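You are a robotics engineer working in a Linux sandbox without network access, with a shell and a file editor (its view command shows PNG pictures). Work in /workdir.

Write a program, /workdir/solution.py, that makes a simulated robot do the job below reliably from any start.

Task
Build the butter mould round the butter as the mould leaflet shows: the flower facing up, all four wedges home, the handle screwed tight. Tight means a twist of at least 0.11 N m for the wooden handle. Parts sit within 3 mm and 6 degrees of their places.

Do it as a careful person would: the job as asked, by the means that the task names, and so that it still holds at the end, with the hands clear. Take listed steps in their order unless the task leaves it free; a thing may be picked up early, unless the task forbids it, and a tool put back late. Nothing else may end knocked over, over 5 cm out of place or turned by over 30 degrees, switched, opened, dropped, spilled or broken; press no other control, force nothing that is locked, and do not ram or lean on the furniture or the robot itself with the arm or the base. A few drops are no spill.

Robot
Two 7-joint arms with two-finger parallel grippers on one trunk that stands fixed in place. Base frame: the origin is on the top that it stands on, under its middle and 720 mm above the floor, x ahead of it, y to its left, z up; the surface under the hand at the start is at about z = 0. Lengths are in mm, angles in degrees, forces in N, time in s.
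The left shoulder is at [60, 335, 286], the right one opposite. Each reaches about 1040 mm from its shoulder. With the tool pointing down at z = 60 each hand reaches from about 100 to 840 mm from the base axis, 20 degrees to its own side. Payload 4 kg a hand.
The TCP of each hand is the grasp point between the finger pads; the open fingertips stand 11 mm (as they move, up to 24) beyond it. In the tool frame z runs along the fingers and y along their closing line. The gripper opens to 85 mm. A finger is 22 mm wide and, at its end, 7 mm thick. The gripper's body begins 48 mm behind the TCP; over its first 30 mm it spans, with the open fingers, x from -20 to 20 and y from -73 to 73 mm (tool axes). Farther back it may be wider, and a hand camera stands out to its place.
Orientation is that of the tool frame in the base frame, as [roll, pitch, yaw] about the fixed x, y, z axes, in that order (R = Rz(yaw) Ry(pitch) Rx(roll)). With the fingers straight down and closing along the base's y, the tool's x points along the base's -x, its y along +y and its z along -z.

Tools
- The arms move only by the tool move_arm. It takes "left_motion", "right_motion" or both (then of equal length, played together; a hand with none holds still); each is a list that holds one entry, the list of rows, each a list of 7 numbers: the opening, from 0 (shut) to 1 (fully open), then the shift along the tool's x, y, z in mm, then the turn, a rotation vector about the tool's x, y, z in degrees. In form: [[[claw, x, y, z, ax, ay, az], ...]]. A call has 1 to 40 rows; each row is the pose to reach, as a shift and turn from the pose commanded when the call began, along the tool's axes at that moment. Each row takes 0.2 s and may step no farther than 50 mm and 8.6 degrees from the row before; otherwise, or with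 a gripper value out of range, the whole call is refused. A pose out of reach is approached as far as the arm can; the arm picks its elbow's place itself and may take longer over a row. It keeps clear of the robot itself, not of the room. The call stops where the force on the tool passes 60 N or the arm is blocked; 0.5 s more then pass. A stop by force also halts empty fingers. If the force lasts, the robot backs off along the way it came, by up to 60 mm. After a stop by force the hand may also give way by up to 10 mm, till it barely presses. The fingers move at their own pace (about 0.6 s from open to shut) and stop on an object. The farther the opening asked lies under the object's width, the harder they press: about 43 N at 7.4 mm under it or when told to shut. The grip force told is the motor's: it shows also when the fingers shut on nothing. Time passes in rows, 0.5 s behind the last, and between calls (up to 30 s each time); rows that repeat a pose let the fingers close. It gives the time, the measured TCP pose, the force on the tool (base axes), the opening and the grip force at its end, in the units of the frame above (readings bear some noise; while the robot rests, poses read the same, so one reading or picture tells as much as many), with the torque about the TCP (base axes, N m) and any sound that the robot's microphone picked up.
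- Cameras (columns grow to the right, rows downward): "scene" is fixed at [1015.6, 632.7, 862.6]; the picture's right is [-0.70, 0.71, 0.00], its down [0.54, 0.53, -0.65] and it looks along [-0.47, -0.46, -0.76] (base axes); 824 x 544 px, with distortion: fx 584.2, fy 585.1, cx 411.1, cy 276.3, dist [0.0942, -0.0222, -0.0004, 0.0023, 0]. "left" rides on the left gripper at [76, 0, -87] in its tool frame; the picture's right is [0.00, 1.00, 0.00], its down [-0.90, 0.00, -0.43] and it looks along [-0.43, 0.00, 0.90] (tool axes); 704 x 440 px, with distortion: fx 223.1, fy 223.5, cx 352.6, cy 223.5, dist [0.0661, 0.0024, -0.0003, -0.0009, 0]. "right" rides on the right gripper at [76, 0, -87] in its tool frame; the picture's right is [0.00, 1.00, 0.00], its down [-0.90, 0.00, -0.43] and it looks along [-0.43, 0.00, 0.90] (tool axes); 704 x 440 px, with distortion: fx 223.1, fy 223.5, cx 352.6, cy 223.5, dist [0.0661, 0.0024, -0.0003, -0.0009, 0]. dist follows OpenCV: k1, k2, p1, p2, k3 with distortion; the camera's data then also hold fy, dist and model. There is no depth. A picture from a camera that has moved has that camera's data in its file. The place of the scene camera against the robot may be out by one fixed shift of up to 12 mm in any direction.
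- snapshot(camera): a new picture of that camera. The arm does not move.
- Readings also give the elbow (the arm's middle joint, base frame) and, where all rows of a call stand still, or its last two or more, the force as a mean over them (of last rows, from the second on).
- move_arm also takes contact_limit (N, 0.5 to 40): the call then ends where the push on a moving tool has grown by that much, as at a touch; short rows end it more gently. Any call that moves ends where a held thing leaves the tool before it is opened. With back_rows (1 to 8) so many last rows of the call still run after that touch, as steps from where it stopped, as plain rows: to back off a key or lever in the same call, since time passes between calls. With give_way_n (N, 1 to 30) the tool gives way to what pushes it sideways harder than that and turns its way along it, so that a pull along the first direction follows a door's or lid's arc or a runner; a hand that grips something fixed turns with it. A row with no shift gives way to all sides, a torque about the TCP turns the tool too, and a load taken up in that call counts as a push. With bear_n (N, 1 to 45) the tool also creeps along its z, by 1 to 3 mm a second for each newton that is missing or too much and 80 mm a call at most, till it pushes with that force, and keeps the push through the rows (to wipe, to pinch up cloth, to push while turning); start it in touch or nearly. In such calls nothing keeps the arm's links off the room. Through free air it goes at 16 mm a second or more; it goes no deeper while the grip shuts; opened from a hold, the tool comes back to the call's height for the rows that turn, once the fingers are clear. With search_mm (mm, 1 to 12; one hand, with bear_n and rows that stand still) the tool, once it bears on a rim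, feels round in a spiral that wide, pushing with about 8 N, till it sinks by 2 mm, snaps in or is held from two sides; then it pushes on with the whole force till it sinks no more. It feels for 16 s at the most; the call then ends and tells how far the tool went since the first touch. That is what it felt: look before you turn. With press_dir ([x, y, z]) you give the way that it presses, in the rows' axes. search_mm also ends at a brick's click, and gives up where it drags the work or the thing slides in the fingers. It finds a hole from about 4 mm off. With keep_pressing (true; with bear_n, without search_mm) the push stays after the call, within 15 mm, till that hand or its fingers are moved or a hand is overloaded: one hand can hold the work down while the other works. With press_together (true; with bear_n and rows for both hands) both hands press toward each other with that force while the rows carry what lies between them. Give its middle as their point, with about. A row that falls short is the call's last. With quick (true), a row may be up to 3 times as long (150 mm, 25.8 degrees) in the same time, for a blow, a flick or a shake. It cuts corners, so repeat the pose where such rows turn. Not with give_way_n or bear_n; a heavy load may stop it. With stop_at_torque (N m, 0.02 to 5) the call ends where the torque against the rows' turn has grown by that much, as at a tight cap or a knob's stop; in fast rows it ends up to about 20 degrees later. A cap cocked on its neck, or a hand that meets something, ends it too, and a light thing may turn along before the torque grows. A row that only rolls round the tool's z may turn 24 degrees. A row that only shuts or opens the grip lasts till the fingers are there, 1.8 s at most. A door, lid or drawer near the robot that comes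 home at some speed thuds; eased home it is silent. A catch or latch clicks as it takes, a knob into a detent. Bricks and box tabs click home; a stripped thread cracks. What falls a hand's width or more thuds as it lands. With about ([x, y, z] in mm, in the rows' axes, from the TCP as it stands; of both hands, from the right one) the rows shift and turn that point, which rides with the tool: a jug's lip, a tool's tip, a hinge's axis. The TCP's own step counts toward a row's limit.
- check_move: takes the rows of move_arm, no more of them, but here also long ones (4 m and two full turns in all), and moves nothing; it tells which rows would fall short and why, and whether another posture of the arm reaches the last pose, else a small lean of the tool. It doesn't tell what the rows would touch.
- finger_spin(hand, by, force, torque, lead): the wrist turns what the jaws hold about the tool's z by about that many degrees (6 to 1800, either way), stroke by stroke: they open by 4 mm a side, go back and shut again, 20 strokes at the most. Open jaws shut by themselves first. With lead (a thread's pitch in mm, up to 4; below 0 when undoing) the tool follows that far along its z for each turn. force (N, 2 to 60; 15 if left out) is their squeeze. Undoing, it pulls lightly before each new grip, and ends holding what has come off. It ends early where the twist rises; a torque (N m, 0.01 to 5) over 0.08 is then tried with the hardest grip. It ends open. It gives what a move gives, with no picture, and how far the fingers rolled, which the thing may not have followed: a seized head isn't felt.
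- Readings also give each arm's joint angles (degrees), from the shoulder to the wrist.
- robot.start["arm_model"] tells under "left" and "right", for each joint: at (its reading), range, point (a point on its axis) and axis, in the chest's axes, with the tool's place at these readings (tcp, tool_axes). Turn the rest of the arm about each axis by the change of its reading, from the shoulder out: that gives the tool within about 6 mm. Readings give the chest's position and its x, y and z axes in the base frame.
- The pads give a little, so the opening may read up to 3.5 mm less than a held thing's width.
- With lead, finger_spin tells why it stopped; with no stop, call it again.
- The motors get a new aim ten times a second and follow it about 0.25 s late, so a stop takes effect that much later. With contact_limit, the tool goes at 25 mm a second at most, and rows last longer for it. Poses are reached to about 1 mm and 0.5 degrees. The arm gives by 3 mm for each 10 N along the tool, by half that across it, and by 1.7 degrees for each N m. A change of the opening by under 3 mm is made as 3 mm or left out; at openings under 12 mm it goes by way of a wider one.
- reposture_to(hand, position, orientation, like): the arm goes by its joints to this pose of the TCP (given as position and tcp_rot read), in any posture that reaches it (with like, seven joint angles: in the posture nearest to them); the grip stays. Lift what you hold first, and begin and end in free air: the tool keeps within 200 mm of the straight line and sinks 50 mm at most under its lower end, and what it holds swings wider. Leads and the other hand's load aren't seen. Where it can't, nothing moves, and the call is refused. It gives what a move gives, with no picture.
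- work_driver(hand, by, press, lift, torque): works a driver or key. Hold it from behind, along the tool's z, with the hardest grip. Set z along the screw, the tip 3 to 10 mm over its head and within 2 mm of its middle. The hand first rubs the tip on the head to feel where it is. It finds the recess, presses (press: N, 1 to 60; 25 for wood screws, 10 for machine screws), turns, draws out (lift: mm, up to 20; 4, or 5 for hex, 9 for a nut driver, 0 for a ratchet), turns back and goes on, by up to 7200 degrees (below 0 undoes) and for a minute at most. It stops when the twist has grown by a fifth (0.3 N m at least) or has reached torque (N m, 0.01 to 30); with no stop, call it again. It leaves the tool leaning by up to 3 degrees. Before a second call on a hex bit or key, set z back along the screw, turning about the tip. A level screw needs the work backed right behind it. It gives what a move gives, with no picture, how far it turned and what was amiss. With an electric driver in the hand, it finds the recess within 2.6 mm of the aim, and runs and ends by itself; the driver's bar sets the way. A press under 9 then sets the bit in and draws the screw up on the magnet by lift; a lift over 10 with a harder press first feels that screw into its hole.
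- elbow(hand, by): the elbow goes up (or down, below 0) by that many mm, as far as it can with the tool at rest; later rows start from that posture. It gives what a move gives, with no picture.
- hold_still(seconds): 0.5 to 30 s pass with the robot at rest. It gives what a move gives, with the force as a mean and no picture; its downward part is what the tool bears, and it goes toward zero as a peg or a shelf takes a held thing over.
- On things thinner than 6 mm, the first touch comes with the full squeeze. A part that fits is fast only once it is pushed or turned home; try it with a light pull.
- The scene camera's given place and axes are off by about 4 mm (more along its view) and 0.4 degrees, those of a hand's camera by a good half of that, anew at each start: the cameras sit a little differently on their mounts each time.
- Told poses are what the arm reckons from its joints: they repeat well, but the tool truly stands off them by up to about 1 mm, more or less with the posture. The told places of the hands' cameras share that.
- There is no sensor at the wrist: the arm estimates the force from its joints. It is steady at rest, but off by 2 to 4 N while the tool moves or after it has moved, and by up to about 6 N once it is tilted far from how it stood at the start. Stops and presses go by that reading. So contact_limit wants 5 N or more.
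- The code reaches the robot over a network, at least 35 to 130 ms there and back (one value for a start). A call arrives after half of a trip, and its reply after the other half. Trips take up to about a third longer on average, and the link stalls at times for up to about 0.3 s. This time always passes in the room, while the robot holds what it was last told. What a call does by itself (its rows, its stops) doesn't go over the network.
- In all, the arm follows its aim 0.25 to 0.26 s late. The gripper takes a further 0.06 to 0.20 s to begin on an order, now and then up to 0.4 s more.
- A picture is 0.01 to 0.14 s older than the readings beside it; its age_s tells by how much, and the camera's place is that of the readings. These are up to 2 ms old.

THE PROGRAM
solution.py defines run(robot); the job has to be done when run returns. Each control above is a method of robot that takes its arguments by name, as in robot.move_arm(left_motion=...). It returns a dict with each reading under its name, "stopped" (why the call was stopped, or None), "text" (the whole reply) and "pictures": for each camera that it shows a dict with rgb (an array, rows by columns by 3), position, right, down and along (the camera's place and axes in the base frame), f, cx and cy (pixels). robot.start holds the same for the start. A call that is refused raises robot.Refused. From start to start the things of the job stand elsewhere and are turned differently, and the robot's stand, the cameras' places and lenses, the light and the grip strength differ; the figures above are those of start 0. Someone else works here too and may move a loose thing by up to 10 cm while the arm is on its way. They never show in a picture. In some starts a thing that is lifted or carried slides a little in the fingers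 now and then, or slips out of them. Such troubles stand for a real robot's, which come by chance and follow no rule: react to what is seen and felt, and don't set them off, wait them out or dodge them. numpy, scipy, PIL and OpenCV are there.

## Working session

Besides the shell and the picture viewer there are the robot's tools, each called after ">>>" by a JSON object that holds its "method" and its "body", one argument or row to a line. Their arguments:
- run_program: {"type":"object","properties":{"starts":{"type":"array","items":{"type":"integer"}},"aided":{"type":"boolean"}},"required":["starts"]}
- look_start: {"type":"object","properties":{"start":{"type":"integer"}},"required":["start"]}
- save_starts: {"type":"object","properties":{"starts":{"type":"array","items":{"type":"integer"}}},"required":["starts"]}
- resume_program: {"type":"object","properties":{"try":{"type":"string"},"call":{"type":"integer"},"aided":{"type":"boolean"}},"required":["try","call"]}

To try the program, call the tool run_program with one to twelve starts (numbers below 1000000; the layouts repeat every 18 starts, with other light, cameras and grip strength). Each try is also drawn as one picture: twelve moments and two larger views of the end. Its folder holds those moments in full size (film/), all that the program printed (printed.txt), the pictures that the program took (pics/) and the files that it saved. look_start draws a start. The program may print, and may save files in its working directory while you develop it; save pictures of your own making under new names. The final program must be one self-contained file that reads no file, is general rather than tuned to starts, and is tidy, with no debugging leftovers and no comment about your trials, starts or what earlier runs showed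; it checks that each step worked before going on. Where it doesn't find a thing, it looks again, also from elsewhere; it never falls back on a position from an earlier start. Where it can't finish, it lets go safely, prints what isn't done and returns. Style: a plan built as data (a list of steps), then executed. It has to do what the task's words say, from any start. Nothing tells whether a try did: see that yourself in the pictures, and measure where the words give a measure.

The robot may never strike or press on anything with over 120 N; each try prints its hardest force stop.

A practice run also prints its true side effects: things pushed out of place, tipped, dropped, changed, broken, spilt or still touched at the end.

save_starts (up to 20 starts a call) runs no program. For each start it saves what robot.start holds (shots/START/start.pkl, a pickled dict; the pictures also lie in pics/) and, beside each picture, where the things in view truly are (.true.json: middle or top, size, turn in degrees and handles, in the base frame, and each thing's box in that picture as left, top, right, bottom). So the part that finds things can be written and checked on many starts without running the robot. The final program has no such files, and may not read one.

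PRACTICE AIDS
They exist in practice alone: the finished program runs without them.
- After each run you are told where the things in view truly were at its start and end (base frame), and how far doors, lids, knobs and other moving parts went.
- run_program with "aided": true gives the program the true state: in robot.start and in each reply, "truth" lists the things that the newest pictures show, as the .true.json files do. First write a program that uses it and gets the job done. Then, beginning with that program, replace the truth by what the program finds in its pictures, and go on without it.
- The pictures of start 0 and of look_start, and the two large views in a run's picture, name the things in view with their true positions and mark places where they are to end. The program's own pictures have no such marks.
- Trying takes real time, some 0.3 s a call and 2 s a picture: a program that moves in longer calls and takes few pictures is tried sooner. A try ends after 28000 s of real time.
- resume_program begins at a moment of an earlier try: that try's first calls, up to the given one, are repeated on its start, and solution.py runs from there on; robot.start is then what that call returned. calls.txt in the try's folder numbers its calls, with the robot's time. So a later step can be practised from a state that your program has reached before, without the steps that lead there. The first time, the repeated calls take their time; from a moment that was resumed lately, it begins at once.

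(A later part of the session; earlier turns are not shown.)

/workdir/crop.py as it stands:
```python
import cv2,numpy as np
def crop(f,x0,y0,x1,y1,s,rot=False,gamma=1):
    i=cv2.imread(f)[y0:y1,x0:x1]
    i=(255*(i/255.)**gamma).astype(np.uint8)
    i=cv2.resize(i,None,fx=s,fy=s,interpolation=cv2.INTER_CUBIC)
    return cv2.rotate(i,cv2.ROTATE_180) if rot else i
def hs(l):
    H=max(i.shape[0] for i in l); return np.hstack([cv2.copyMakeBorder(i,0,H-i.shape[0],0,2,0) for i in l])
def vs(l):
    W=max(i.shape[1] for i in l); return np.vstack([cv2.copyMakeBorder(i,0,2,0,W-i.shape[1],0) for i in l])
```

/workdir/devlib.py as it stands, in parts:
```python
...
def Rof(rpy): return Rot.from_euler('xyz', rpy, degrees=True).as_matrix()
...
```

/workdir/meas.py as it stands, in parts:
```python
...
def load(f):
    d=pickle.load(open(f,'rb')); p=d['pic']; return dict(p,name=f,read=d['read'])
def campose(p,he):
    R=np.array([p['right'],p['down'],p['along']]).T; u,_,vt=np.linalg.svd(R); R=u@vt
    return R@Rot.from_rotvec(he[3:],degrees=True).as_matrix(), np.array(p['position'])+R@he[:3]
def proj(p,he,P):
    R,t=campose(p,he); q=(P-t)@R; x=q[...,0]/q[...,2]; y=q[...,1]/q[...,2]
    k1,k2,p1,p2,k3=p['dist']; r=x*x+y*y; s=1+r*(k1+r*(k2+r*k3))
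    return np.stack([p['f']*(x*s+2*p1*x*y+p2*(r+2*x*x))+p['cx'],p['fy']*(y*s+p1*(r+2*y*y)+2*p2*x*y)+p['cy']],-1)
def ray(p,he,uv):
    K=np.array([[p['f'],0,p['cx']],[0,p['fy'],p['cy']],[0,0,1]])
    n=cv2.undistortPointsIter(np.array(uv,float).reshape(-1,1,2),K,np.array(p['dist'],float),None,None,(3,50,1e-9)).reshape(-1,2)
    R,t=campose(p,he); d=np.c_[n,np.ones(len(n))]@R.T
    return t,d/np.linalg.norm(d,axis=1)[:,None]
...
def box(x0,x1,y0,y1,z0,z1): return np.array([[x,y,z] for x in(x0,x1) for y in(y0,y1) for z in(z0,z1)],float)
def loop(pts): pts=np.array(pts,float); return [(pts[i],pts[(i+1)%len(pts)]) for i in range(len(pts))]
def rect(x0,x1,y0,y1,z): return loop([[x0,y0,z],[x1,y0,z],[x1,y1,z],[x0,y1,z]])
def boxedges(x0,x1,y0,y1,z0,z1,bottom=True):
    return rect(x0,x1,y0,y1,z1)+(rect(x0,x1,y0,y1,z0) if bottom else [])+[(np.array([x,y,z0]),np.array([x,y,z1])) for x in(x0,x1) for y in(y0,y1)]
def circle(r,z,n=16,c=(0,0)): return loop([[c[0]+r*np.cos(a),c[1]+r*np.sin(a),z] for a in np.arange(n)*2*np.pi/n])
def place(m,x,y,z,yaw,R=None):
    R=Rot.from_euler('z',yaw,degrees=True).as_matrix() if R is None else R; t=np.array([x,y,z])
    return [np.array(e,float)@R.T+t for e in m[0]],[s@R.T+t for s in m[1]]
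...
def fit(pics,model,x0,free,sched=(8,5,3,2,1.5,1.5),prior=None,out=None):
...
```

View /workdir/v/a.png

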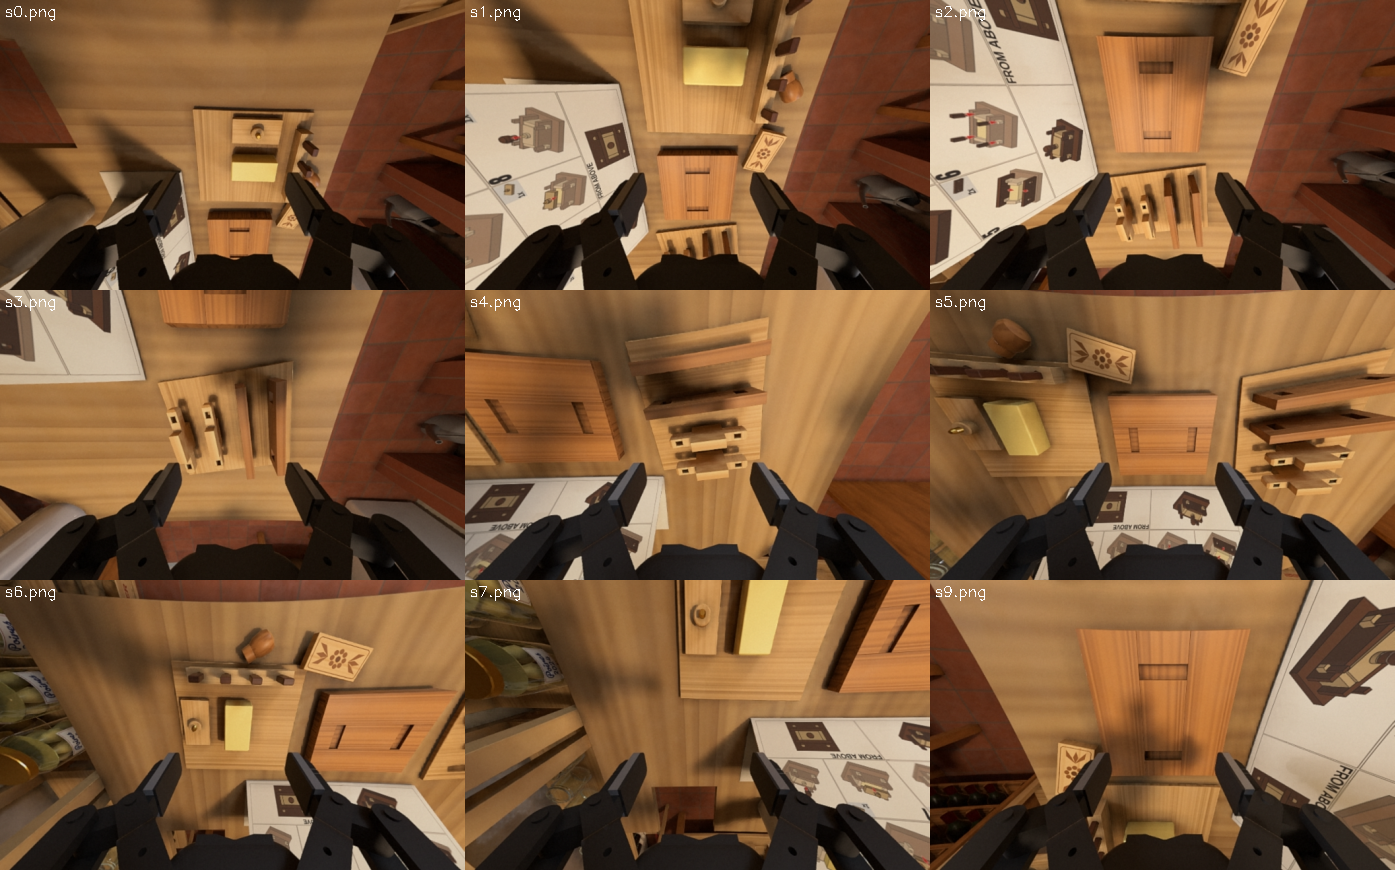

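```bash
cd /workdir; cat > m6.py <<'EOF'
from meas import *
import io,contextlib,json
def base(x):
    e=boxedges(-90,90,-100,100,0,30,False)
    for s in(-1,1): e+=rect(-28.8,28.8,s*60-8.8,s*60+8.8,30)
    return place((e,[box(-90,90,-100,100,0,30)]),x['x'],x['y'],0,x['yaw'])
HE={}
for s in range(9):
    pics=[load(f'runs/005_start{s}/s{i}.pkl') for i in (2,5,8,9,10)]
    x=dict(x=500,y=200,yaw=0,**{'he%d'%i:0 for i in range(6)})
    x=fit(pics,base,x,list(x)); HE[s]={k:v for k,v in x.items() if k[0]=='h'}
pickle.dump(HE,open('he.pkl','wb'))
def plate(x):
    e=circle(x['r0'],16,8)
    for k in range(8): e+=circle(x['r1'],16,8,(x['R']*np.cos(k*np.pi/4),x['R']*np.sin(k*np.pi/4)))
    for s in(-1,1):
        e+=loop([[s*x['a'],0,16],[s*x['b'],x['c'],16],[s*x['d'],0,16],[s*x['b'],-x['c'],16]])
        for t in(-1,1): e+=loop([[s*x['a'],0,16],[s*x['e'],t*x['f'],16],[s*x['g'],t*x['h'],16]])
    return place((e,[box(-51,51,-27,27,0,16)]),x['x'],x['y'],0,x['yaw'])
pics=[load(f'runs/005_start1/s{i}.pkl') for i in (1,2,5,6,8)]
x=dict(x=650,y=277,yaw=70); d=dict(r0=4.5,r1=4,R=11.5,a=19.5,b=31,c=4,d=42,e=31,f=14.5,g=42,h=15.3)
x=fit(pics,plate,{**x,**d,**HE[1]},list(x),sched=(2,1.5)); x=fit(pics,plate,x,list(d)+['x','y','yaw'],sched=(1.5,1.5,1))
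p=pics[-1]; he=np.array(list(HE[1].values()))
R=Rot.from_euler('z',x['yaw'],degrees=True).as_matrix()
g=np.stack(np.meshgrid(np.arange(-420,420)/7,np.arange(-224,224)/7,[16.],indexing='xy'),-1)[:,:,0]@R.T+[x['x'],x['y'],0]
u=proj(p,he,g).astype(np.float32); im=cv2.remap(p['rgb'][...,::-1],u[...,0],u[...,1],cv2.INTER_CUBIC)
for i in range(-50,51,10): cv2.line(im,(420+i*7,0),(420+i*7,448),(255,0,0),1)
for i in range(-30,31,10): cv2.line(im,(0,224+i*7),(840,224+i*7),(255,0,0),1)
ims=[im]
# handle: rectify on the plane through its axis facing the camera
for s,i,c,yaw in((3,8,(647,256,17),36),):
    p=load(f'runs/005_start{s}/s{i}.pkl'); he=np.array(list(HE[s].values())); cam=campose(p,he)[1]
    ax=Rot.from_euler('z',yaw-90,degrees=True).as_matrix()@[np.sin(np.radians(86)),0,np.cos(np.radians(86))]; w=np.cross(ax,cam-c); w/=np.linalg.norm(w)
    a,b=np.meshgrid(np.arange(-280,280)/7,np.arange(-224,224)/7); u=proj(p,he,c+a[...,None]*ax+b[...,None]*w).astype(np.float32)
    im=cv2.remap(p['rgb'][...,::-1],u[...,0],u[...,1],cv2.INTER_CUBIC); print('view angle to axis',np.degrees(np.arccos(ax@(cam-c)/np.linalg.norm(cam-c))))
    for i in range(-30,31,10): cv2.line(im,(280+i*7,0),(280+i*7,448),(255,0,0),1); cv2.line(im,(0,224+i*7),(840,224+i*7),(255,0,0),1)
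    ims.append(im)
cv2.imwrite('v/a.png',np.hstack(ims))
def leaf(x):
    P=np.array([[x['b'],-210,x['z0']],[x['b'],210,x['z0']],[x['t'],210,x['z1']],[x['t'],-210,x['z1']]])
    return place((loop(P),[]),246,215,0,-1)
x=dict(b=96,t=-38,z0=0,z1=265); fit([load(f'runs/005_start8/s{i}.pkl') for i in (0,1,2,3,5,6,7,10)],leaf,{**x,**HE[8]},list(x),sched=(20,12,8,5,3,2))
EOF
python3 m6.py
```

```text
n 1040 med 0.131
x=499.84(0.02), y=200.55(0.02), yaw=-0.05(0.06), he0=1.22(0.15), he1=1.67(0.09), he2=-2.44(0.04), he3=-0.10(0.02), he4=0.16(0.04), he5=0.09(0.05)
n 1032 med 0.136
x=499.82(0.03), y=199.86(0.02), yaw=0.00(0.06), he0=-0.37(0.14), he1=2.57(0.09), he2=3.23(0.04), he3=-0.13(0.02), he4=0.10(0.03), he5=-0.04(0.05)
n 1018 med 0.127
x=500.32(0.03), y=200.10(0.02), yaw=-0.17(0.06), he0=0.06(0.16), he1=0.15(0.09), he2=4.51(0.04), he3=-0.06(0.02), he4=-0.03(0.04), he5=0.27(0.06)
n 1037 med 0.131
x=499.26(0.03), y=199.42(0.02), yaw=-0.12(0.06), he0=-0.45(0.14), he1=1.17(0.09), he2=2.05(0.04), he3=0.27(0.02), he4=-0.26(0.03), he5=0.12(0.06)
n 1016 med 0.105
x=500.41(0.03), y=200.28(0.02), yaw=-0.03(0.06), he0=-0.22(0.13), he1=-0.30(0.10), he2=-2.41(0.04), he3=-0.11(0.02), he4=0.09(0.03), he5=0.28(0.06)
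n 1034 med 0.128
x=500.35(0.03), y=199.68(0.02), yaw=-0.27(0.06), he0=-0.59(0.15), he1=-0.28(0.10), he2=-0.51(0.04), he3=-0.02(0.02), he4=0.13(0.03), he5=0.36(0.05)
n 1039 med 0.136
x=500.30(0.03), y=199.81(0.02), yaw=0.30(0.06), he0=-0.74(0.13), he1=4.27(0.09), he2=-1.87(0.04), he3=-0.20(0.02), he4=0.17(0.03), he5=-0.19(0.05)
n 1037 med 0.147
x=500.69(0.03), y=199.23(0.02), yaw=0.42(0.07), he0=-0.84(0.16), he1=0.55(0.11), he2=-2.16(0.04), he3=0.04(0.02), he4=0.12(0.04), he5=-0.72(0.06)
n 1027 med 0.136
x=500.18(0.03), y=199.80(0.02), yaw=0.02(0.06), he0=3.81(0.14), he1=1.17(0.09), he2=-1.85(0.04), he3=-0.11(0.02), he4=0.06(0.03), he5=-0.30(0.06)
n 463 med 0.255
x=650.08(0.03), y=276.51(0.04), yaw=69.95(0.08)
n 487 med 0.175
r0=4.53(0.09), r1=3.88(0.04), R=11.40(0.05), a=19.66(0.15), b=30.95(0.40), c=3.55(0.12), d=43.02(0.62), e=30.23(0.23), f=13.68(0.17), g=44.31(0.47), h=15.75(0.26), x=650.06(0.03), y=276.53(0.04), yaw=69.90(0.06)
view angle to axis 86.20111943772939
n 549 med 0.428
b=97.52(0.12), t=-13.55(0.41), z0=6.35(0.18), z1=201.50(0.26)
```

View /workdir/v/a.png

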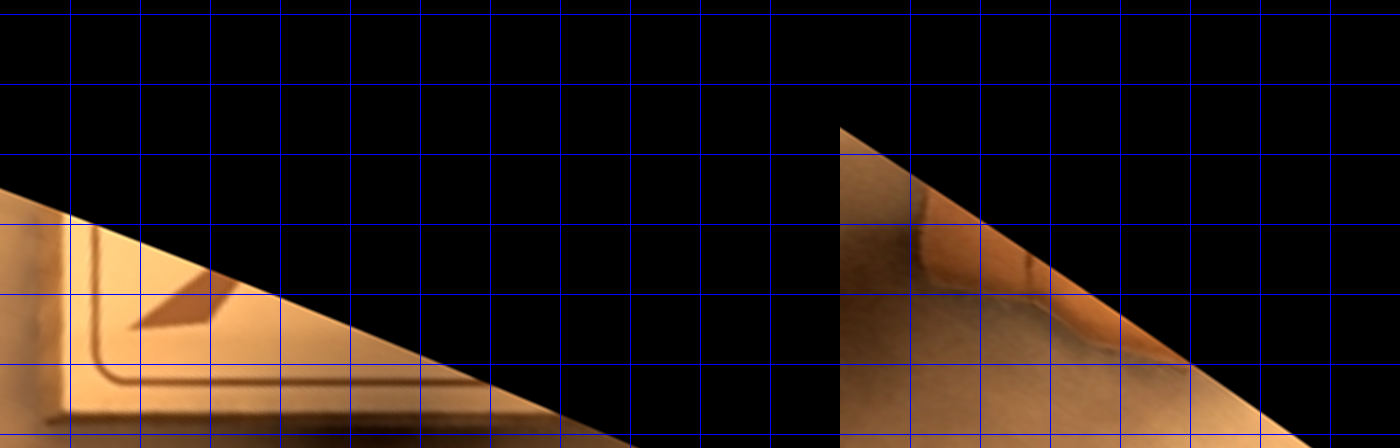

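```bash
cd /workdir; cat > m7.py <<'EOF'
from meas import *
from crop import *
HE=pickle.load(open('he.pkl','rb'))
p=load('runs/005_start1/s5.pkl'); he=np.array(list(HE[1].values()))
R=Rot.from_euler('z',69.9,degrees=True).as_matrix()
g=np.stack(np.meshgrid(np.arange(-420,420)/7,np.arange(-224,224)/7,[16.],indexing='xy'),-1)[:,:,0]@R.T+[650.06,276.53,0]
u=proj(p,he,g).astype(np.float32); im=cv2.remap(p['rgb'][...,::-1],u[...,0],u[...,1],cv2.INTER_CUBIC)
for i in range(-50,51,10): cv2.line(im,(420+i*7,0),(420+i*7,448),(255,0,0),1)
for i in range(-30,31,10): cv2.line(im,(0,224+i*7),(840,224+i*7),(255,0,0),1)
ims=[im]
for s,i,c,yaw in((3,5,(647,256,17),36),(1,0,(473,610,17),-104),(6,1,(427,352,27),143)):
    p=load(f'runs/005_start{s}/s{i}.pkl'); he=np.array(list(HE[s].values())); cam=campose(p,he)[1]
    ax=Rot.from_euler('z',yaw-90,degrees=True).as_matrix()@[np.sin(np.radians(86)),0,np.cos(np.radians(86))]; w=np.cross(ax,cam-c); w/=np.linalg.norm(w)
    a,b=np.meshgrid(np.arange(-280,280)/7,np.arange(-224,224)/7); u=proj(p,he,c+a[...,None]*ax+b[...,None]*w).astype(np.float32)
    im=cv2.remap(p['rgb'][...,::-1],u[...,0],u[...,1],cv2.INTER_CUBIC); print('view angle to axis',np.degrees(np.arccos(ax@(cam-c)/np.linalg.norm(cam-c))))
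    for i in range(-30,31,10): cv2.line(im,(280+i*7,0),(280+i*7,448),(255,0,0),1); cv2.line(im,(0,224+i*7),(840,224+i*7),(255,0,0),1)
    ims.append(im)
cv2.imwrite('v/a.png',vs([hs(ims[:2]),hs(ims[2:])]))
# leaflet corners from the scene pictures / hand pictures
def pads(x):
    E=[];S=[]
    for s in(-1,1):
        a,b=sorted([s*x['w']/2,s*(x['w']/2+x['t'])]); E+=boxedges(-11,11,a,b,x['tip']-x['h'],x['tip']); S.append(box(-11,11,a,b,x['tip']-x['h'],x['tip']))
    return E,S
from devlib import Rof
for n in 'n13 g0 g1 g2 g3 g4 g6'.split():
    p=load(f'runs/004_start0/{n}.pkl'); r=p['read']; Rt=Rof(r['left_tcp_rot']); he=np.array(list(HE[0].values()))
    t,d=ray(p,he,[[0,0]]); im=p['rgb'][...,0].astype(float); w=r['left_gripper_width']
    rows=np.where((im[200:270,200:500]<110)&(p['rgb'][200:270,200:500,2]>im[200:270,200:500]*.7))[0]; v=200+np.sort(rows)[8]-.5
    t,d=ray(p,he,[[352+ (w/2+2)*1.75,v]]); t=Rt.T@(t-r['left_position']); d=Rt.T@d[0]; print(n,w,v,t+d*(11-t[0])/d[0],t)
EOF
python3 m7.py
```

```text
view angle to axis 78.8291185249687
view angle to axis 85.15877600565533
view angle to axis 62.948533388550686
n13 85.2 258.5 [11.   39.97  4.39] [ 75.39   1.   -89.45]
g0 68.5 251.5 [11.   34.38 10.76] [ 75.39   1.   -89.45]
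g1 55.2 248.5 [11.   28.9  13.71] [ 75.39   1.   -89.45]
g2 38.5 246.5 [11.   21.35 15.77] [ 75.39   1.   -89.45]
g3 25.2 245.5 [11.   15.09 16.83] [ 75.39   1.   -89.45]
g4 17.2 245.5 [11.   11.21 16.84] [ 75.39   1.   -89.45]
g6 0.0 245.5 [11.    2.88 16.88] [ 75.39   1.   -89.45]
```

View /workdir/v/a.png

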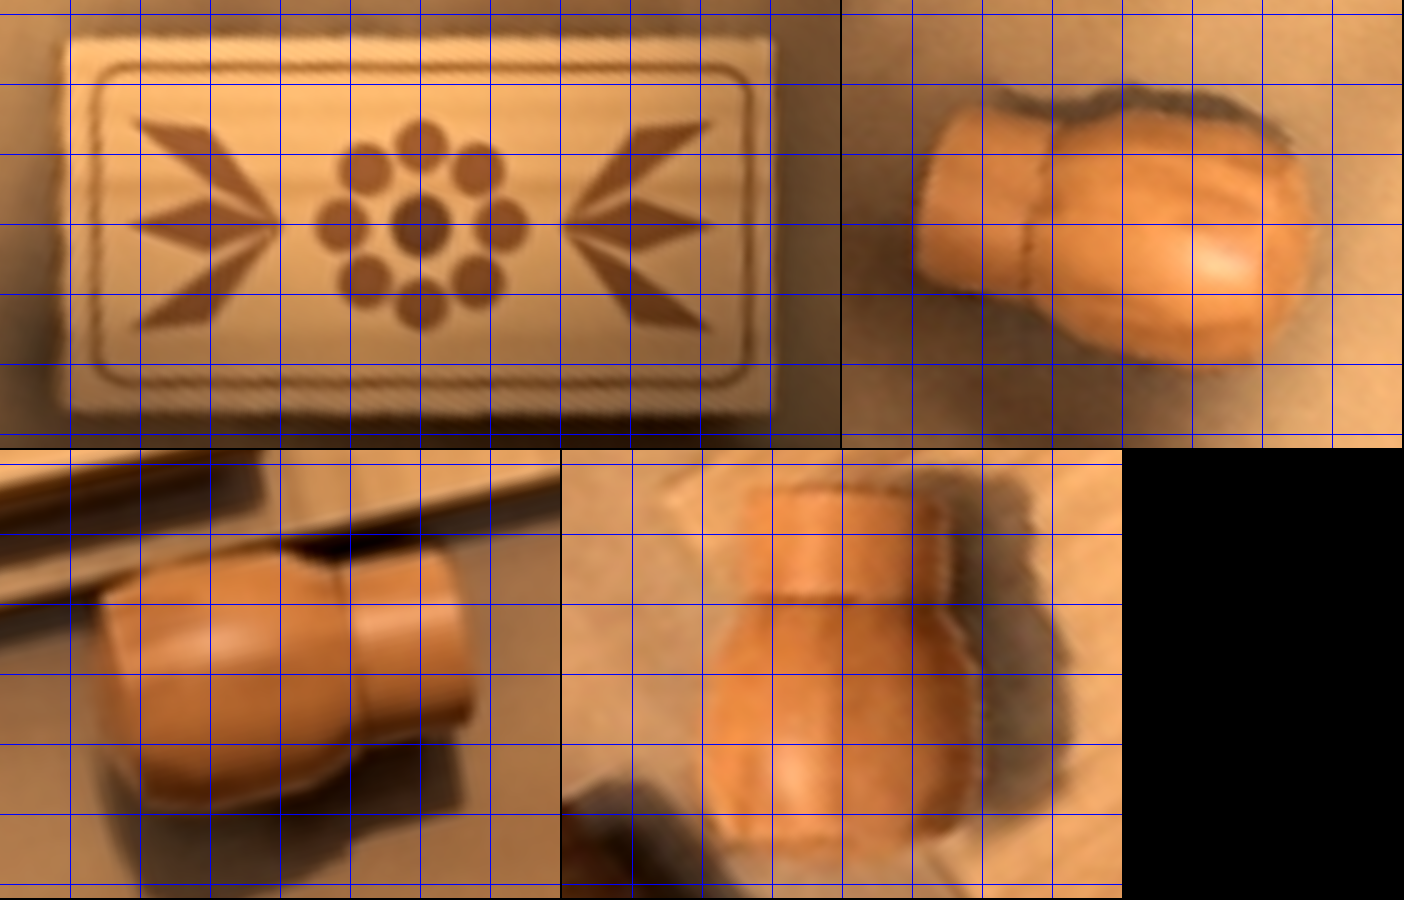

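```bash
mkdir -p /workdir/parts; cd /workdir; cat > parts/a_geometry.py <<'EOF'
"""Builds the butter mould round the butter, with the left arm and its hand camera.

Things are found by matching their edges to models of their shapes. Poses are 4 x 4
matrices in the robot's base frame; lengths are in mm, angles in degrees.
"""
import itertools
from dataclasses import dataclass, field

import cv2
import numpy as np
from numpy.linalg import inv, norm
from scipy.spatial import ConvexHull
from scipy.spatial.transform import Rotation


# ---------------------------------------------------------------- poses

def frame(x=0.0, y=0.0, z=0.0, roll=0.0, pitch=0.0, yaw=0.0):
    pose = np.eye(4)
    pose[:3, :3] = Rotation.from_euler("xyz", [roll, pitch, yaw], degrees=True).as_matrix()
    pose[:3, 3] = x, y, z
    return pose


def from_change(change):
    """The pose (or poses) for a shift and a rotation vector, given as six numbers."""
    change = np.asarray(change, float)
    pose = np.zeros(change.shape[:-1] + (4, 4))
    pose[..., :3, :3] = Rotation.from_rotvec(change[..., 3:], degrees=True).as_matrix()
    pose[..., :3, 3] = change[..., :3]
    pose[..., 3, 3] = 1
    return pose


def change_between(first, second):
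    """The shift and rotation vector that lead from first to second, in first's axes."""
    step = inv(first) @ second
    return np.r_[step[:3, 3], Rotation.from_matrix(step[:3, :3]).as_rotvec(degrees=True)]


def carry(pose, points):
    return points @ pose[:3, :3].T + pose[:3, 3]


def raised(pose, height):
    return frame(z=height) @ pose


def unit(vectors):
    return vectors / np.maximum(norm(vectors, axis=-1, keepdims=True), 1e-9)


def wrapped(angle):
    return (angle + 180) % 360 - 180


def bearing(vector):
    return np.degrees(np.arctan2(vector[1], vector[0]))


def angle_between(first, second):
    return np.degrees(np.arccos(np.clip(unit(first) @ unit(second), -1, 1)))


UP = np.array([0.0, 0.0, 1.0])


# ---------------------------------------------------------------- shapes

def box(xs, ys, zs):
    return np.array(list(itertools.product(xs, ys, zs)), float)


def both(half):
    return (-half, half)


def ring(radius, z, count=24, x=0.0, y=0.0):
    angles = np.arange(count) * 2 * np.pi / count
    return np.c_[x + radius * np.cos(angles), y + radius * np.sin(angles), np.full(count, z)]


def lathe(*profile):
    return np.vstack([ring(radius, z) for radius, z in profile])


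def rounded_box(half_x, half_y, height, radius):
    ball = np.vstack([ring(radius * np.cos(a), radius * np.sin(a), 16)
                      for a in np.radians(np.arange(-90, 91, 22.5))]).round(6)
    corners = np.where(ball > 0, [half_x - radius, half_y - radius, height - radius],
                       [radius - half_x, radius - half_y, radius])
    return np.vstack([(corners + ball) * [i, j, 1] for i in (-1, 1) for j in (-1, 1)])


def rectangle(xs, ys, z):
    return np.array([[xs[0], ys[0], z], [xs[1], ys[0], z], [xs[1], ys[1], z], [xs[0], ys[1], z]], float)


class Shape:
    """Convex pieces with outlines drawn on them, cut into short stretches of edge."""

    def __init__(self, pieces, marks=(), colour=None, spacing=4.0):
        self.colour = colour
        self.pieces, edges = [], []
        for points in pieces:
            hull = ConvexHull(points)
            self.pieces.append(np.unique(hull.equations.round(5), axis=0))
            for i, j in zip(*np.nonzero(hull.neighbors > np.arange(len(hull.neighbors))[:, None])):
                normals = hull.equations[[i, hull.neighbors[i, j]], :3]
                bend = angle_between(*normals)
                if bend > 0.5:
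                    edges.append((*points[np.delete(hull.simplices[i], j)], *normals, bend > 50))
        for outline in marks:
            edges += [(a, b, UP, UP, True) for a, b in zip(outline, np.roll(outline, -1, 0))]
        stretches = []
        for a, b, first, second, sharp in edges:
            count = max(1, round(norm(b - a) / spacing))
            stretches += [(a + (b - a) * (k + 0.5) / count, (b - a) / count, first, second, sharp)
                          for k in range(count) if norm(b - a) > 1.2]
        self.points, self.spans, self.normal_a, self.normal_b, self.sharp = map(np.array, zip(*stretches))
        corners = np.vstack(pieces)
        self.corners = corners[ConvexHull(corners).vertices]
        self.middle = (corners.min(0) + corners.max(0)) / 2
        self.radius = norm(corners - self.middle, axis=1).max()

    def entry(self, starts, ways, margin=0.0):
        """The share of each way at which it enters the shape (grown by margin); inf if never."""
        nearest = np.full(len(starts), np.inf)
        for planes in self.pieces:
            height = starts @ planes[:, :3].T + planes[:, 3] - margin
            rate = ways @ planes[:, :3].T
            crossing = -height / np.where(abs(rate) < 1e-9, 1e-9, rate)
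            enters = np.where(rate <= -1e-9, crossing, 0).max(1).clip(0)
            leaves = np.where(rate > -1e-9, crossing, 1).min(1).clip(max=1)
            nearest = np.where(enters < leaves, np.minimum(nearest, enters), nearest)
        return nearest

    def distance(self, points):
        """About how far each point lies outside the shape."""
        return np.min([(points @ p[:, :3].T + p[:, 3]).max(1) for p in self.pieces], axis=0)

    def outline(self, eye):
        """Indices of the stretches that show as edges from a point in the shape's own frame."""
        ways = eye - self.points
        turning = (ways * self.normal_a).sum(1) * (ways * self.normal_b).sum(1) < 0
        chosen = np.flatnonzero(self.sharp | turning)
        return chosen[np.isinf(self.entry(self.points[chosen], ways[chosen], -0.2))]


# Colours: redness, yellowness and brightness against the table's, each with its spread.
PALE = ((-0.03, 0.03, 0.25), (0.12, 0.14, 0.45))
RUDDY = ((0.14, 0.13, -0.05), (0.05, 0.16, 0.45))
DARK = ((0.05, -0.20, -0.72), (0.12, 0.20, 0.28))
YELLOW = ((-0.14, 0.16, 0.42), (0.08, 0.14, 0.35))
WHITE = ((-0.16, -0.28, 0.35), (0.08, 0.09, 0.40))


def flower_marks(z):
    petals = [ring(3.9, z, 8, x, y) for x, y, _ in ring(11.4, 0, 8)]
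    leaves = [[(19.7, 0), (31, 3.6), (43, 0), (31, -3.6)],
              [(19.7, 0), (30.3, 13.7), (44, 15.6)], [(19.7, 0), (30.3, -13.7), (44, -15.6)]]
    return [ring(4.5, z, 8), *petals,
            *(np.array([(s * x, y, z) for x, y in leaf]) for leaf in leaves for s in (-1, 1))]


def tenon(s):
    return np.vstack([box((s * 27, s * 63), both(8), (26.5, 50.5)), box((s * 67,), both(5.5), (29, 48))])


def window(x, y):
    return rectangle((x - 9.2, x + 9.2), (19.3, 45.7), y)[:, [0, 2, 1]]


# Each shape stands on z = 0 as it does in the mould, and is gripped across its y.
SHAPES = {
    "base": Shape([box(both(100), both(90), (0, 30))],
                  [rectangle((x - 8.8, x + 8.8), both(28.8), 30) for x in both(60)], RUDDY),
    "end": Shape([box(both(28), both(8), (0, 71)), tenon(-1), tenon(1)],
                 [rectangle((x - 5.8, x + 5.8), both(4), 50.5) for x in both(50)], PALE),
    "side": Shape([box(both(88), both(8), (0, 65))],
                  [window(x, y) for x in both(60) for y in both(8)], RUDDY),
    "plate": Shape([box(both(50.8), both(26.8), (0, 16))], flower_marks(16), PALE),
    "butter": Shape([rounded_box(50, 26, 38, 3)], [], YELLOW),
    "lid": Shape([box(both(50.8), both(26.8), (0, 14)), lathe((13, 13), (13, 28)),
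                  lathe((5, 27), (5, 40), (3.4, 43))], [ring(3.4, 43, 8)], PALE),
    "wedge": Shape([box(both(4.7), both(7.7), (30, 69.7)),
                    np.vstack([box(both(4.8), both(3.4), (6, 31)), box(both(1.5), both(3.2), (0,))])],
                   [], DARK, 3.0),
    "handle": Shape([lathe((13, 0), (13, 17)),
                     lathe((13, 16), (16.6, 24), (18, 37), (17, 45), (13, 52))], [ring(5.5, 0, 10)], RUDDY),
    "rack": Shape([box(both(125), both(125), (0, 10)), box((93, 117), both(90), (9, 42))], [], PALE, 8.0),
    "board": Shape([box(both(110), both(125), (0, 10))], [], PALE, 8.0),
    "leaflet": Shape([np.vstack([box((97,), both(210), (1,)), box((-49,), both(210), (265,)),
                                 box((92,), both(210), (1,))])], [], WHITE, 12.0),
}


def fingertip(opening):
    """How far the fingertips stand beyond the TCP at this opening."""
    return np.sqrt(57.15 ** 2 - (opening / 2 - 4.9) ** 2) - 32.6


def gripper_shape(opening):
    """The gripper with its camera and wrist, in the tool frame."""
    half, tip = opening / 2, fingertip(opening)
    finger = [box(both(11), (half, half + 7), (tip - 37.5, tip)),
              np.vstack([box(both(7.5), (half + 3, half + 11), (tip - 4,)),
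                         box(both(7.5), (half + 3, half + 16), (tip - 18, tip - 40))]),
              np.vstack([box(both(13), (half, half + 18), (tip - 36,)), box(both(10), (half + 35,), (tip - 44, tip - 56)),
                         box(both(20), (half,), (tip - 52,)), box(both(20), (6,), (-75,)),
                         box(both(14), (68,), (-62, -78))])]
    body = [lathe((22, -48), (38, -72), (38, -110)), lathe((48, -110), (48, -330)),
            box((40, 104), both(26), (-125, -96)), box((0, 90), both(48), (-200, -140))]
    return Shape([piece * [1, s, 1] for piece in finger for s in (-1, 1)] + body, spacing=7.0)
EOF
cat > parts/b_vision.py <<'EOF'


# ---------------------------------------------------------------- pictures

def edge_field(image, blur):
    """Each pixel's edge direction as cos and sin of its double angle, faint edges counting less."""
    smooth = cv2.GaussianBlur(np.log(image + 25), (0, 0), 0.7)
    gx, gy = (cv2.Sobel(smooth, -1, i, 1 - i, scale=1 / 8) for i in (1, 0))
    xx, yy, xy = (cv2.GaussianBlur((a * b).sum(2), (0, 0), blur) for a, b in ((gx, gx), (gy, gy), (gx, gy)))
    return np.dstack([xx - yy, 2 * xy]) / (xx + yy + 0.04 ** 2)[..., None]


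def hues(rgb):
    """Redness, yellowness and brightness, the first two made fairly proof against shade."""
    red, green, blue = np.moveaxis(np.log(rgb + 1), -1, 0)
    return np.stack([red - green + 0.15 * green, green - blue + 0.15 * green, green], -1)


def told_camera(picture):
    pose = frame(*picture["position"])
    axes = np.array([picture[name] for name in ("right", "down", "along")]).T
    pose[:3, :3] = Rotation.from_matrix(axes).as_matrix()
    return pose


class View:
    """A picture of the hand camera, with the places of camera and tool."""

    def __init__(self, picture, tool, camera, gripper):
        self.picture, self.tool, self.camera, self.gripper = picture, tool, camera, gripper
        self.image = cv2.GaussianBlur(picture["rgb"].astype(np.float32), (0, 0), 0.6)
        self.field = edge_field(self.image, 1.3)
        self.free = self.free_of_gripper()

    def free_of_gripper(self):
        rows, columns = self.image.shape[:2]
        p = self.picture
        grid = np.dstack(np.meshgrid(np.arange(1.5, columns, 4), np.arange(1.5, rows, 4)))
        lens = np.array([[p["f"], 0, p["cx"]], [0, p["fy"], p["cy"]], [0, 0, 1]])
        flat = cv2.undistortPoints(grid.reshape(-1, 1, 2), lens, np.array(p["dist"], float)).reshape(-1, 2)
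        eye = inv(self.tool) @ self.camera
        ways = np.c_[flat, np.ones(len(flat))] @ eye[:3, :3].T * 200
        free = np.isinf(self.gripper.entry(eye[:3, 3] + ways * 0.1, ways, 2.5)).reshape(grid.shape[:2])
        return cv2.resize(free.astype(np.float32), (columns, rows))

    def pixels(self, points):
        """Where points show; those far outside the picture get a place outside it."""
        p = self.picture
        local = (points - self.camera[:3, 3]) @ self.camera[:3, :3]
        x, y = np.moveaxis(local[..., :2] / np.maximum(local[..., 2:], 1e-3), -1, 0).clip(-2.5, 2.5)
        k1, k2, p1, p2, k3 = p["dist"]
        r = np.minimum(x * x + y * y, 4)
        scale = 1 + r * (k1 + r * (k2 + r * k3))
        return np.stack([p["f"] * (x * scale + 2 * p1 * x * y + p2 * (r + 2 * x * x)) + p["cx"],
                         p["fy"] * (y * scale + 2 * p2 * x * y + p1 * (r + 2 * y * y)) + p["cy"]], -1)

    def read(self, layer, pixels, mode=cv2.INTER_LINEAR):
        grid = pixels.reshape(len(pixels), -1, 2).astype(np.float32)
        return cv2.remap(layer, grid, None, mode).reshape(pixels.shape[:-1] + layer.shape[2:])

    def visible(self, shape, pose, others):
        """The stretches of a shape's edges that this picture can show."""
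        eye = self.camera[:3, 3]
        chosen = shape.outline(carry(inv(pose), eye))
        points = carry(pose, shape.points[chosen])
        pixels = self.pixels(points)
        inside = ((pixels > 8) & (pixels < np.array(self.image.shape[1::-1]) - 8)).all(1)
        chosen, points = chosen[inside], points[inside]
        for other, place, margin in [(self.gripper, self.tool, 0.6), *((*o, -0.3) for o in others)]:
            local = carry(inv(place), points)
            clear = np.isinf(other.entry(local, (carry(inv(place), eye) - local) * 0.85, margin))
            chosen, points = chosen[clear], points[clear]
        return chosen

    def strips(self, shape, pose, chosen):
        """The middles, lengthwise vectors and normals of these stretches in the picture."""
        middle, half = shape.points[chosen], shape.spans[chosen] * 0.4
        start, end = (self.pixels(carry(pose, middle + s * half)) for s in (-1, 1))
        return (start + end) / 2, end - start, unit((end - start)[:, ::-1] * [-1, 1])

    def match(self, shape, pose, others, reach):
        """For each visible stretch: its point, its normal, and the offset and strength of the edge near it."""
        chosen = self.visible(shape, pose, others)
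        middle, along, normal = self.strips(shape, pose, chosen)
        apart = middle[:, None] - middle
        across, beside = abs((apart * normal).sum(2)), abs((apart * unit(along)).sum(2))
        twins = (abs(normal @ normal.T) > 0.95) & (across > 0.4) & (across < 2) & (beside < norm(along, axis=1) * 0.7)
        keep = (norm(along, axis=1) > 1) & ~twins.any(0)
        if not keep.any():
            return np.zeros((0, 3)), np.zeros((0, 2)), np.zeros(0), np.zeros(0)
        chosen, middle, along, normal = chosen[keep], middle[keep], along[keep], normal[keep]
        offsets = np.arange(-reach - 1, reach + 1.01, 0.25)
        grid = (middle[:, None, None] + along[:, None, None] * np.linspace(-0.5, 0.5, 5)[:, None, None]
                + normal[:, None, None] * offsets[:, None])
        profile = self.read(self.image, grid, cv2.INTER_CUBIC).mean(1)
        slope, offsets = norm(profile[:, 4:] - profile[:, :-4], axis=2), offsets[2:-2]
        peaks = (slope[:, 1:-1] >= slope[:, 2:]) & (slope[:, 1:-1] > slope[:, :-2])
        merit = peaks * np.sqrt(slope[:, 1:-1]) * np.exp(-0.5 * (offsets[1:-1] / reach) ** 2)
        rows, best = np.arange(len(chosen)), merit.argmax(1) + 1
        before, peak, after = (slope[rows, best + k] for k in (-1, 0, 1))
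        offset = offsets[best] + (0.125 * (before - after) / np.minimum(before - 2 * peak + after, -1e-6)).clip(-0.25, 0.25)
        contrast = peak / (profile[rows, best + 2].mean(1) + 25)
        strength = np.clip((contrast - 0.02) / 0.08, 0, 1) * peaks.any(1)
        return shape.points[chosen], normal, offset, strength

    def leverage(self, points, normals, pose):
        """How far the points move along their normals in the picture as a pose shifts and turns."""
        rate = np.stack([((self.pixels(points + 0.05 * axis) - self.pixels(points - 0.05 * axis)) * normals).sum(1)
                         for axis in pose[:3, :3].T], 1) / 0.1
        return np.c_[rate, np.radians(np.cross(carry(inv(pose), points), rate))]


# ---------------------------------------------------------------- fitting a shape to pictures

@dataclass
class Fit:
    pose: np.ndarray
    quality: float
    count: int


def robust_step(leverage, offset, strength, reach, gone, spread):
    """The change that best explains the offsets, given what has changed already and what may."""
    change = np.zeros(len(spread))
    for _ in range(4):
        weight = strength / (1 + ((offset - leverage @ change) / max(0.4, reach / 4)) ** 2) / 0.6 ** 2
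        change = np.linalg.solve(leverage.T @ (leverage * weight[:, None]) + np.diag(spread ** -2.0),
                                 leverage.T @ (weight * offset) - gone / spread ** 2)
    return change


def sweep(shape, pivot, place, views, others, changes):
    """The one among these changes of the pivot that lays the shape's edges best on the pictures'."""
    poses, merit, count = pivot @ from_change(changes) @ place, np.zeros(len(changes)), 1
    for view in views:
        chosen = view.visible(shape, pivot @ place, others)
        chosen = chosen[::len(chosen) // 90 + 1]
        if len(chosen):
            x, y = view.strips(shape, pivot @ place, chosen)[2].T
            points = np.einsum("kij,nj->kni", poses[:, :3, :3], shape.points[chosen]) + poses[:, None, :3, 3]
            found = view.read(view.field, view.pixels(points))
            merit += found[..., 0] @ (x * x - y * y) + found[..., 1] @ (2 * x * y)
            count += len(chosen)
    doubt = ((changes / np.maximum(abs(changes).max(0), 1e-6)) ** 2).sum(1)
    return changes[np.argmax(merit / count - 0.02 * doubt)]


def fit(shape, pose, spread, views, others=(), pivot=None, scan=None):
    """Refines a pose.

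    spread is how far it may be off, along and about the pivot's axes (upright, through the
    shape's middle, if none is given); scan holds the limits of a coarse search made first.
    """
    if pivot is None:
        lying = abs(pose[2, 0]) < 0.7
        pivot = frame(*carry(pose, shape.middle), yaw=bearing(pose[:, 0] if lying else pose[:, 2]))
    start, place, spread = pivot, inv(pivot) @ pose, np.array(spread, float)
    if scan is not None:
        steps = [1.3] * 3 + [min(3.0, np.degrees(1.6 / shape.radius))] * 3
        axes = [np.linspace(-limit, limit, 2 * min(int(np.ceil(limit / step)), 10) + 1) for limit, step in zip(scan, steps)]
        pivot = pivot @ from_change(sweep(shape, pivot, place, views, others, np.array(list(itertools.product(*axes)))))
    for reach in (3.5, 2.5, 1.8, 1.5, 1.5):
        found = []
        for view in views:
            points, normals, offset, strength = view.match(shape, pivot @ place, others, reach)
            found.append((view.leverage(carry(pivot @ place, points), normals, pivot), offset, strength))
        leverage, offset, strength = map(np.concatenate, zip(*found))
        change = robust_step(leverage, offset, strength, reach, change_between(start, pivot), spread)
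        pivot = pivot @ from_change(change)
    hits = strength * np.exp(-0.5 * ((offset - leverage @ change) / 0.7) ** 2)
    return Fit(pivot @ place, hits.sum() / (len(hits) + 5), len(hits))


def calibrate(pose, views, others):
    """Fits the base and the camera's seat on the hand together; returns the fit and the seat's error."""
    shape, start = SHAPES["base"], pose
    spread, error = np.array([9, 9, 0.02, 0.05, 0.05, 3, 2.5, 2.5, 4, 0.3, 0.3, 0.3]), np.eye(4)
    for reach in (7, 5, 3, 2, 1.5, 1.5, 1.5):
        found = []
        for view in views:
            points, normals, offset, strength = view.match(shape, pose, others, reach)
            points = carry(pose, points)
            found.append((np.c_[view.leverage(points, normals, pose), -view.leverage(points, normals, view.camera)],
                          offset, strength))
        leverage, offset, strength = map(np.concatenate, zip(*found))
        gone = np.r_[change_between(start, pose), change_between(np.eye(4), error)]
        change = robust_step(leverage, offset, strength, reach, gone, spread)
        pose, error = pose @ from_change(change[:6]), error @ from_change(change[6:])
        for view in views:
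            view.camera = view.camera @ from_change(change[6:])
    return fit(shape, pose, spread[:6], views, others), error


# ---------------------------------------------------------------- searching the table

def resting(shape, roll=0.0, pitch=0.0):
    """The shape turned this way, with its middle over the origin and its lowest point at z = 0."""
    pose = frame(roll=roll, pitch=pitch) @ frame(*-shape.middle)
    return raised(pose, -carry(pose, shape.corners)[:, 2].min())


def top_points(shape, pose):
    """Points of a shape's upper surface, and points just outside it as seen from above."""
    corners = carry(pose, shape.corners)
    low, high = corners.min(0), corners.max(0)
    step = max(2.0, np.sqrt(np.prod((high - low)[:2]) / 60))
    grid = np.dstack(np.meshgrid(*(np.arange(a - 3 * step, b + 3 * step, step) for a, b in zip(low[:2], high[:2]))))
    starts = np.c_[grid.reshape(-1, 2), np.full(grid.size // 2, high[2] + 1)]
    depth = high[2] - low[2] + 2
    local, ways = carry(inv(pose), starts), np.tile(-pose[2, :3] * depth, (len(starts), 1))
    share = shape.entry(local, ways)
    inner = np.isfinite(shape.entry(local, ways, -1.5))
    outer = np.isinf(shape.entry(local, ways, 3)) & np.isfinite(shape.entry(local, ways, 3 + step))
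    top = starts[inner] - UP * depth * share[inner, None]
    return top, np.c_[starts[outer, :2], np.full(outer.sum(), top[:, 2].mean())]


def likeness(colours, colour):
    return np.exp(-0.5 * (((colours - colour[0]) / colour[1]) ** 2).sum(-1)).astype(np.float32)


class Map:
    """Pictures laid onto level planes over a stretch of the table."""

    def __init__(self, views, area, border, cell, table_colour):
        self.views, self.cell, self.table_colour = views, cell, table_colour
        self.border = int(border / cell) + 2
        (x0, x1), (y0, y1) = area
        self.xs, self.ys = np.arange(x0, x1, cell), np.arange(y0, y1, cell)
        wide = [np.arange(-self.border, len(a) + self.border) * cell + a[0] for a in (self.xs, self.ys)]
        self.grid, self.levels = np.dstack(np.meshgrid(*wide)), {}

    def level(self, z, colour):
        """Edge directions (two layers) and likeness to a colour on the plane at height z."""
        z = 5 * round(z / 5)
        if (z, colour) not in self.levels:
            points = np.dstack([self.grid, np.full(self.grid.shape[:2], z)])
            total, weights = 0, 0.15
            for view in self.views:
                pixels, ways = view.pixels(points), view.camera[:3, 3] - points
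                weight = cv2.erode(view.read(view.free, pixels), np.ones((5, 5)))
                weight *= (unit(ways)[..., 2].clip(0) ** 5).astype(np.float32)
                flat = view.read(view.image, pixels)
                layers = np.dstack([edge_field(flat, 0.9), likeness(hues(flat) - self.table_colour, colour)])
                total, weights = total + layers * weight[..., None], weights + weight
            layers = total / weights[..., None]
            layers[..., :2] -= cv2.GaussianBlur(layers[..., :2], (0, 0), 5)
            self.levels[z, colour] = cv2.split(layers)
        return self.levels[z, colour]

    def candidates(self, shape, pose, yaws, count):
        """The likeliest (merit, pose) of a shape that rests as in pose, at any place and these yaws."""
        chosen = shape.outline(carry(inv(pose), UP * 5000))
        spans = unit(shape.spans[chosen] @ pose[:3, :3].T)
        level = np.flatnonzero(abs(spans[:, 2]) < 0.3)
        level = level[np.linspace(0, len(level) - 1, min(len(level), 70)).astype(int)]
        edges, headings = carry(pose, shape.points[chosen[level]]), bearing(spans[level].T)
        inner, outer = top_points(shape, pose)
        best, best_yaw = np.full((len(self.ys), len(self.xs)), -9, np.float32), np.zeros((len(self.ys), len(self.xs)))
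        for yaw in yaws:
            merit, double = np.zeros_like(best), np.radians(2 * (headings + yaw))
            for points, layer, weights in ((edges, 0, -np.cos(double)), (edges, 1, -np.sin(double)),
                                           (inner, 2, np.full(len(inner), 0.35)), (outer, 2, np.full(len(outer), -0.25))):
                cells = np.round(carry(frame(yaw=yaw), points)[:, :2] / self.cell).astype(int) + self.border
                for (i, j), z, weight in zip(cells, points[:, 2], weights / len(points)):
                    part = self.level(z, shape.colour)[layer][j:j + len(self.ys), i:i + len(self.xs)]
                    cv2.scaleAdd(part, weight, merit, merit)
            best_yaw[merit > best] = yaw
            best = np.maximum(best, merit)
        rows, columns = np.nonzero(best == cv2.dilate(best, np.ones((7, 7))))
        return [(best[j, i], frame(self.xs[i], self.ys[j], yaw=best_yaw[j, i]) @ pose)
                for j, i in sorted(zip(rows, columns), key=lambda cell: -best[cell])[:count]]


def colour_match(shape, pose, views, table_colour):
    """How much the top of a shape at this pose has the colour that it should have."""
    points, total, count = top_points(shape, pose)[0], 0, 1e-3
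    for view in views:
        pixels = view.pixels(points)
        weight = view.read(view.free, pixels) * unit(view.camera[:3, 3] - points)[:, 2].clip(0) ** 4
        total += weight @ likeness(hues(view.read(view.image, pixels)) - table_colour, shape.colour)
        count += weight.sum()
    return total / count
EOF
cat > vis.py <<'EOF'
import pickle,time,sys
exec(open('/workdir/parts/a_geometry.py').read()+open('/workdir/parts/b_vision.py').read())
np.set_printoptions(precision=2,suppress=True,linewidth=200)
def loadview(f,err=np.eye(4),h='left'):
    d=pickle.load(open(f,'rb')); r=d['read']
    return View(d['pic'],frame(*r[h+'_position'],*r[h+'_tcp_rot']),told_camera(d['pic'])@err,gripper_shape(r[h+'_gripper_width']))
def desc(T): return np.r_[T[:3,3],Rotation.from_matrix(T[:3,:3]).as_euler('xyz',degrees=True)]
def overlay(view,items,others=(),size=(460,330),full=False):
    L=[]
    for shape,pose in items:
        pts,n,off,st=view.match(shape,pose,others,2)
        L+=list(zip(view.pixels(carry(pose,pts)),n,off,st))
    u=np.array([l[0] for l in L]) if L and not full else np.array([[0,0],[703,439]])
    lo=np.maximum(u.min(0)-20,0).astype(int); hi=(u.max(0)+20).astype(int)
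    c=view.picture['rgb'][lo[1]:hi[1],lo[0]:hi[0],::-1]; sc=min(size[0]/c.shape[1],size[1]/c.shape[0],5)
    c=cv2.resize(c,None,fx=sc,fy=sc,interpolation=cv2.INTER_CUBIC)
    for a,n,off,st in L:
        A=(a-lo+.5)*sc-.5; t=np.array([n[1],-n[0]])*2
        cv2.line(c,tuple(((A-t)*16).astype(int)),tuple(((A+t)*16).astype(int)),(255,128,0) if st<.3 else (0,255,0) if abs(off)<.7 else (255,0,255),1,cv2.LINE_AA,4)
    return cv2.copyMakeBorder(c,0,max(0,size[1]+2-c.shape[0]),0,max(0,size[0]+2-c.shape[1]),0)[:size[1]+2,:size[0]+2]
def sheet(ims,out,cols=3):
    ims=list(ims)
    while len(ims)%cols: ims.append(ims[0]*0)
    cv2.imwrite(out,np.vstack([np.hstack(ims[j:j+cols]) for j in range(0,len(ims),cols)]))
EOF
cat > t1.py <<'EOF'
from vis import *
for k,s in SHAPES.items(): print(k,len(s.points),[len(p) for p in s.pieces])
HE=pickle.load(open('he.pkl','rb')); err=from_change(list(HE[0].values()))
ims=[]
for n in ('n13','g1','g4','p2'):
    t=time.time(); v=loadview(f'runs/004_start0/{n}.pkl',err); print(time.time()-t)
    im=v.picture['rgb'][...,::-1].copy(); im=(255*(im/255)**.6).astype(np.uint8)
    cs,_=cv2.findContours((v.free<.5).astype(np.uint8),0,1); cv2.drawContours(im,cs,-1,(0,255,0),1); ims.append(im[180:])
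sheet(ims,'v/a.png',2)
EOF
python3 t1.py
```

```text
base 484 [6]
end 356 [6, 10, 10]
side 352 [6]
plate 320 [6]
butter 808 [226]
lid 464 [6, 26, 50]
wedge 150 [6, 10]
handle 490 [26, 98]
rack 368 [6, 6]
board 240 [6]
leaflet 207 [5]
0.14462041854858398
0.13387084007263184
0.13016557693481445
0.1300649642944336
```

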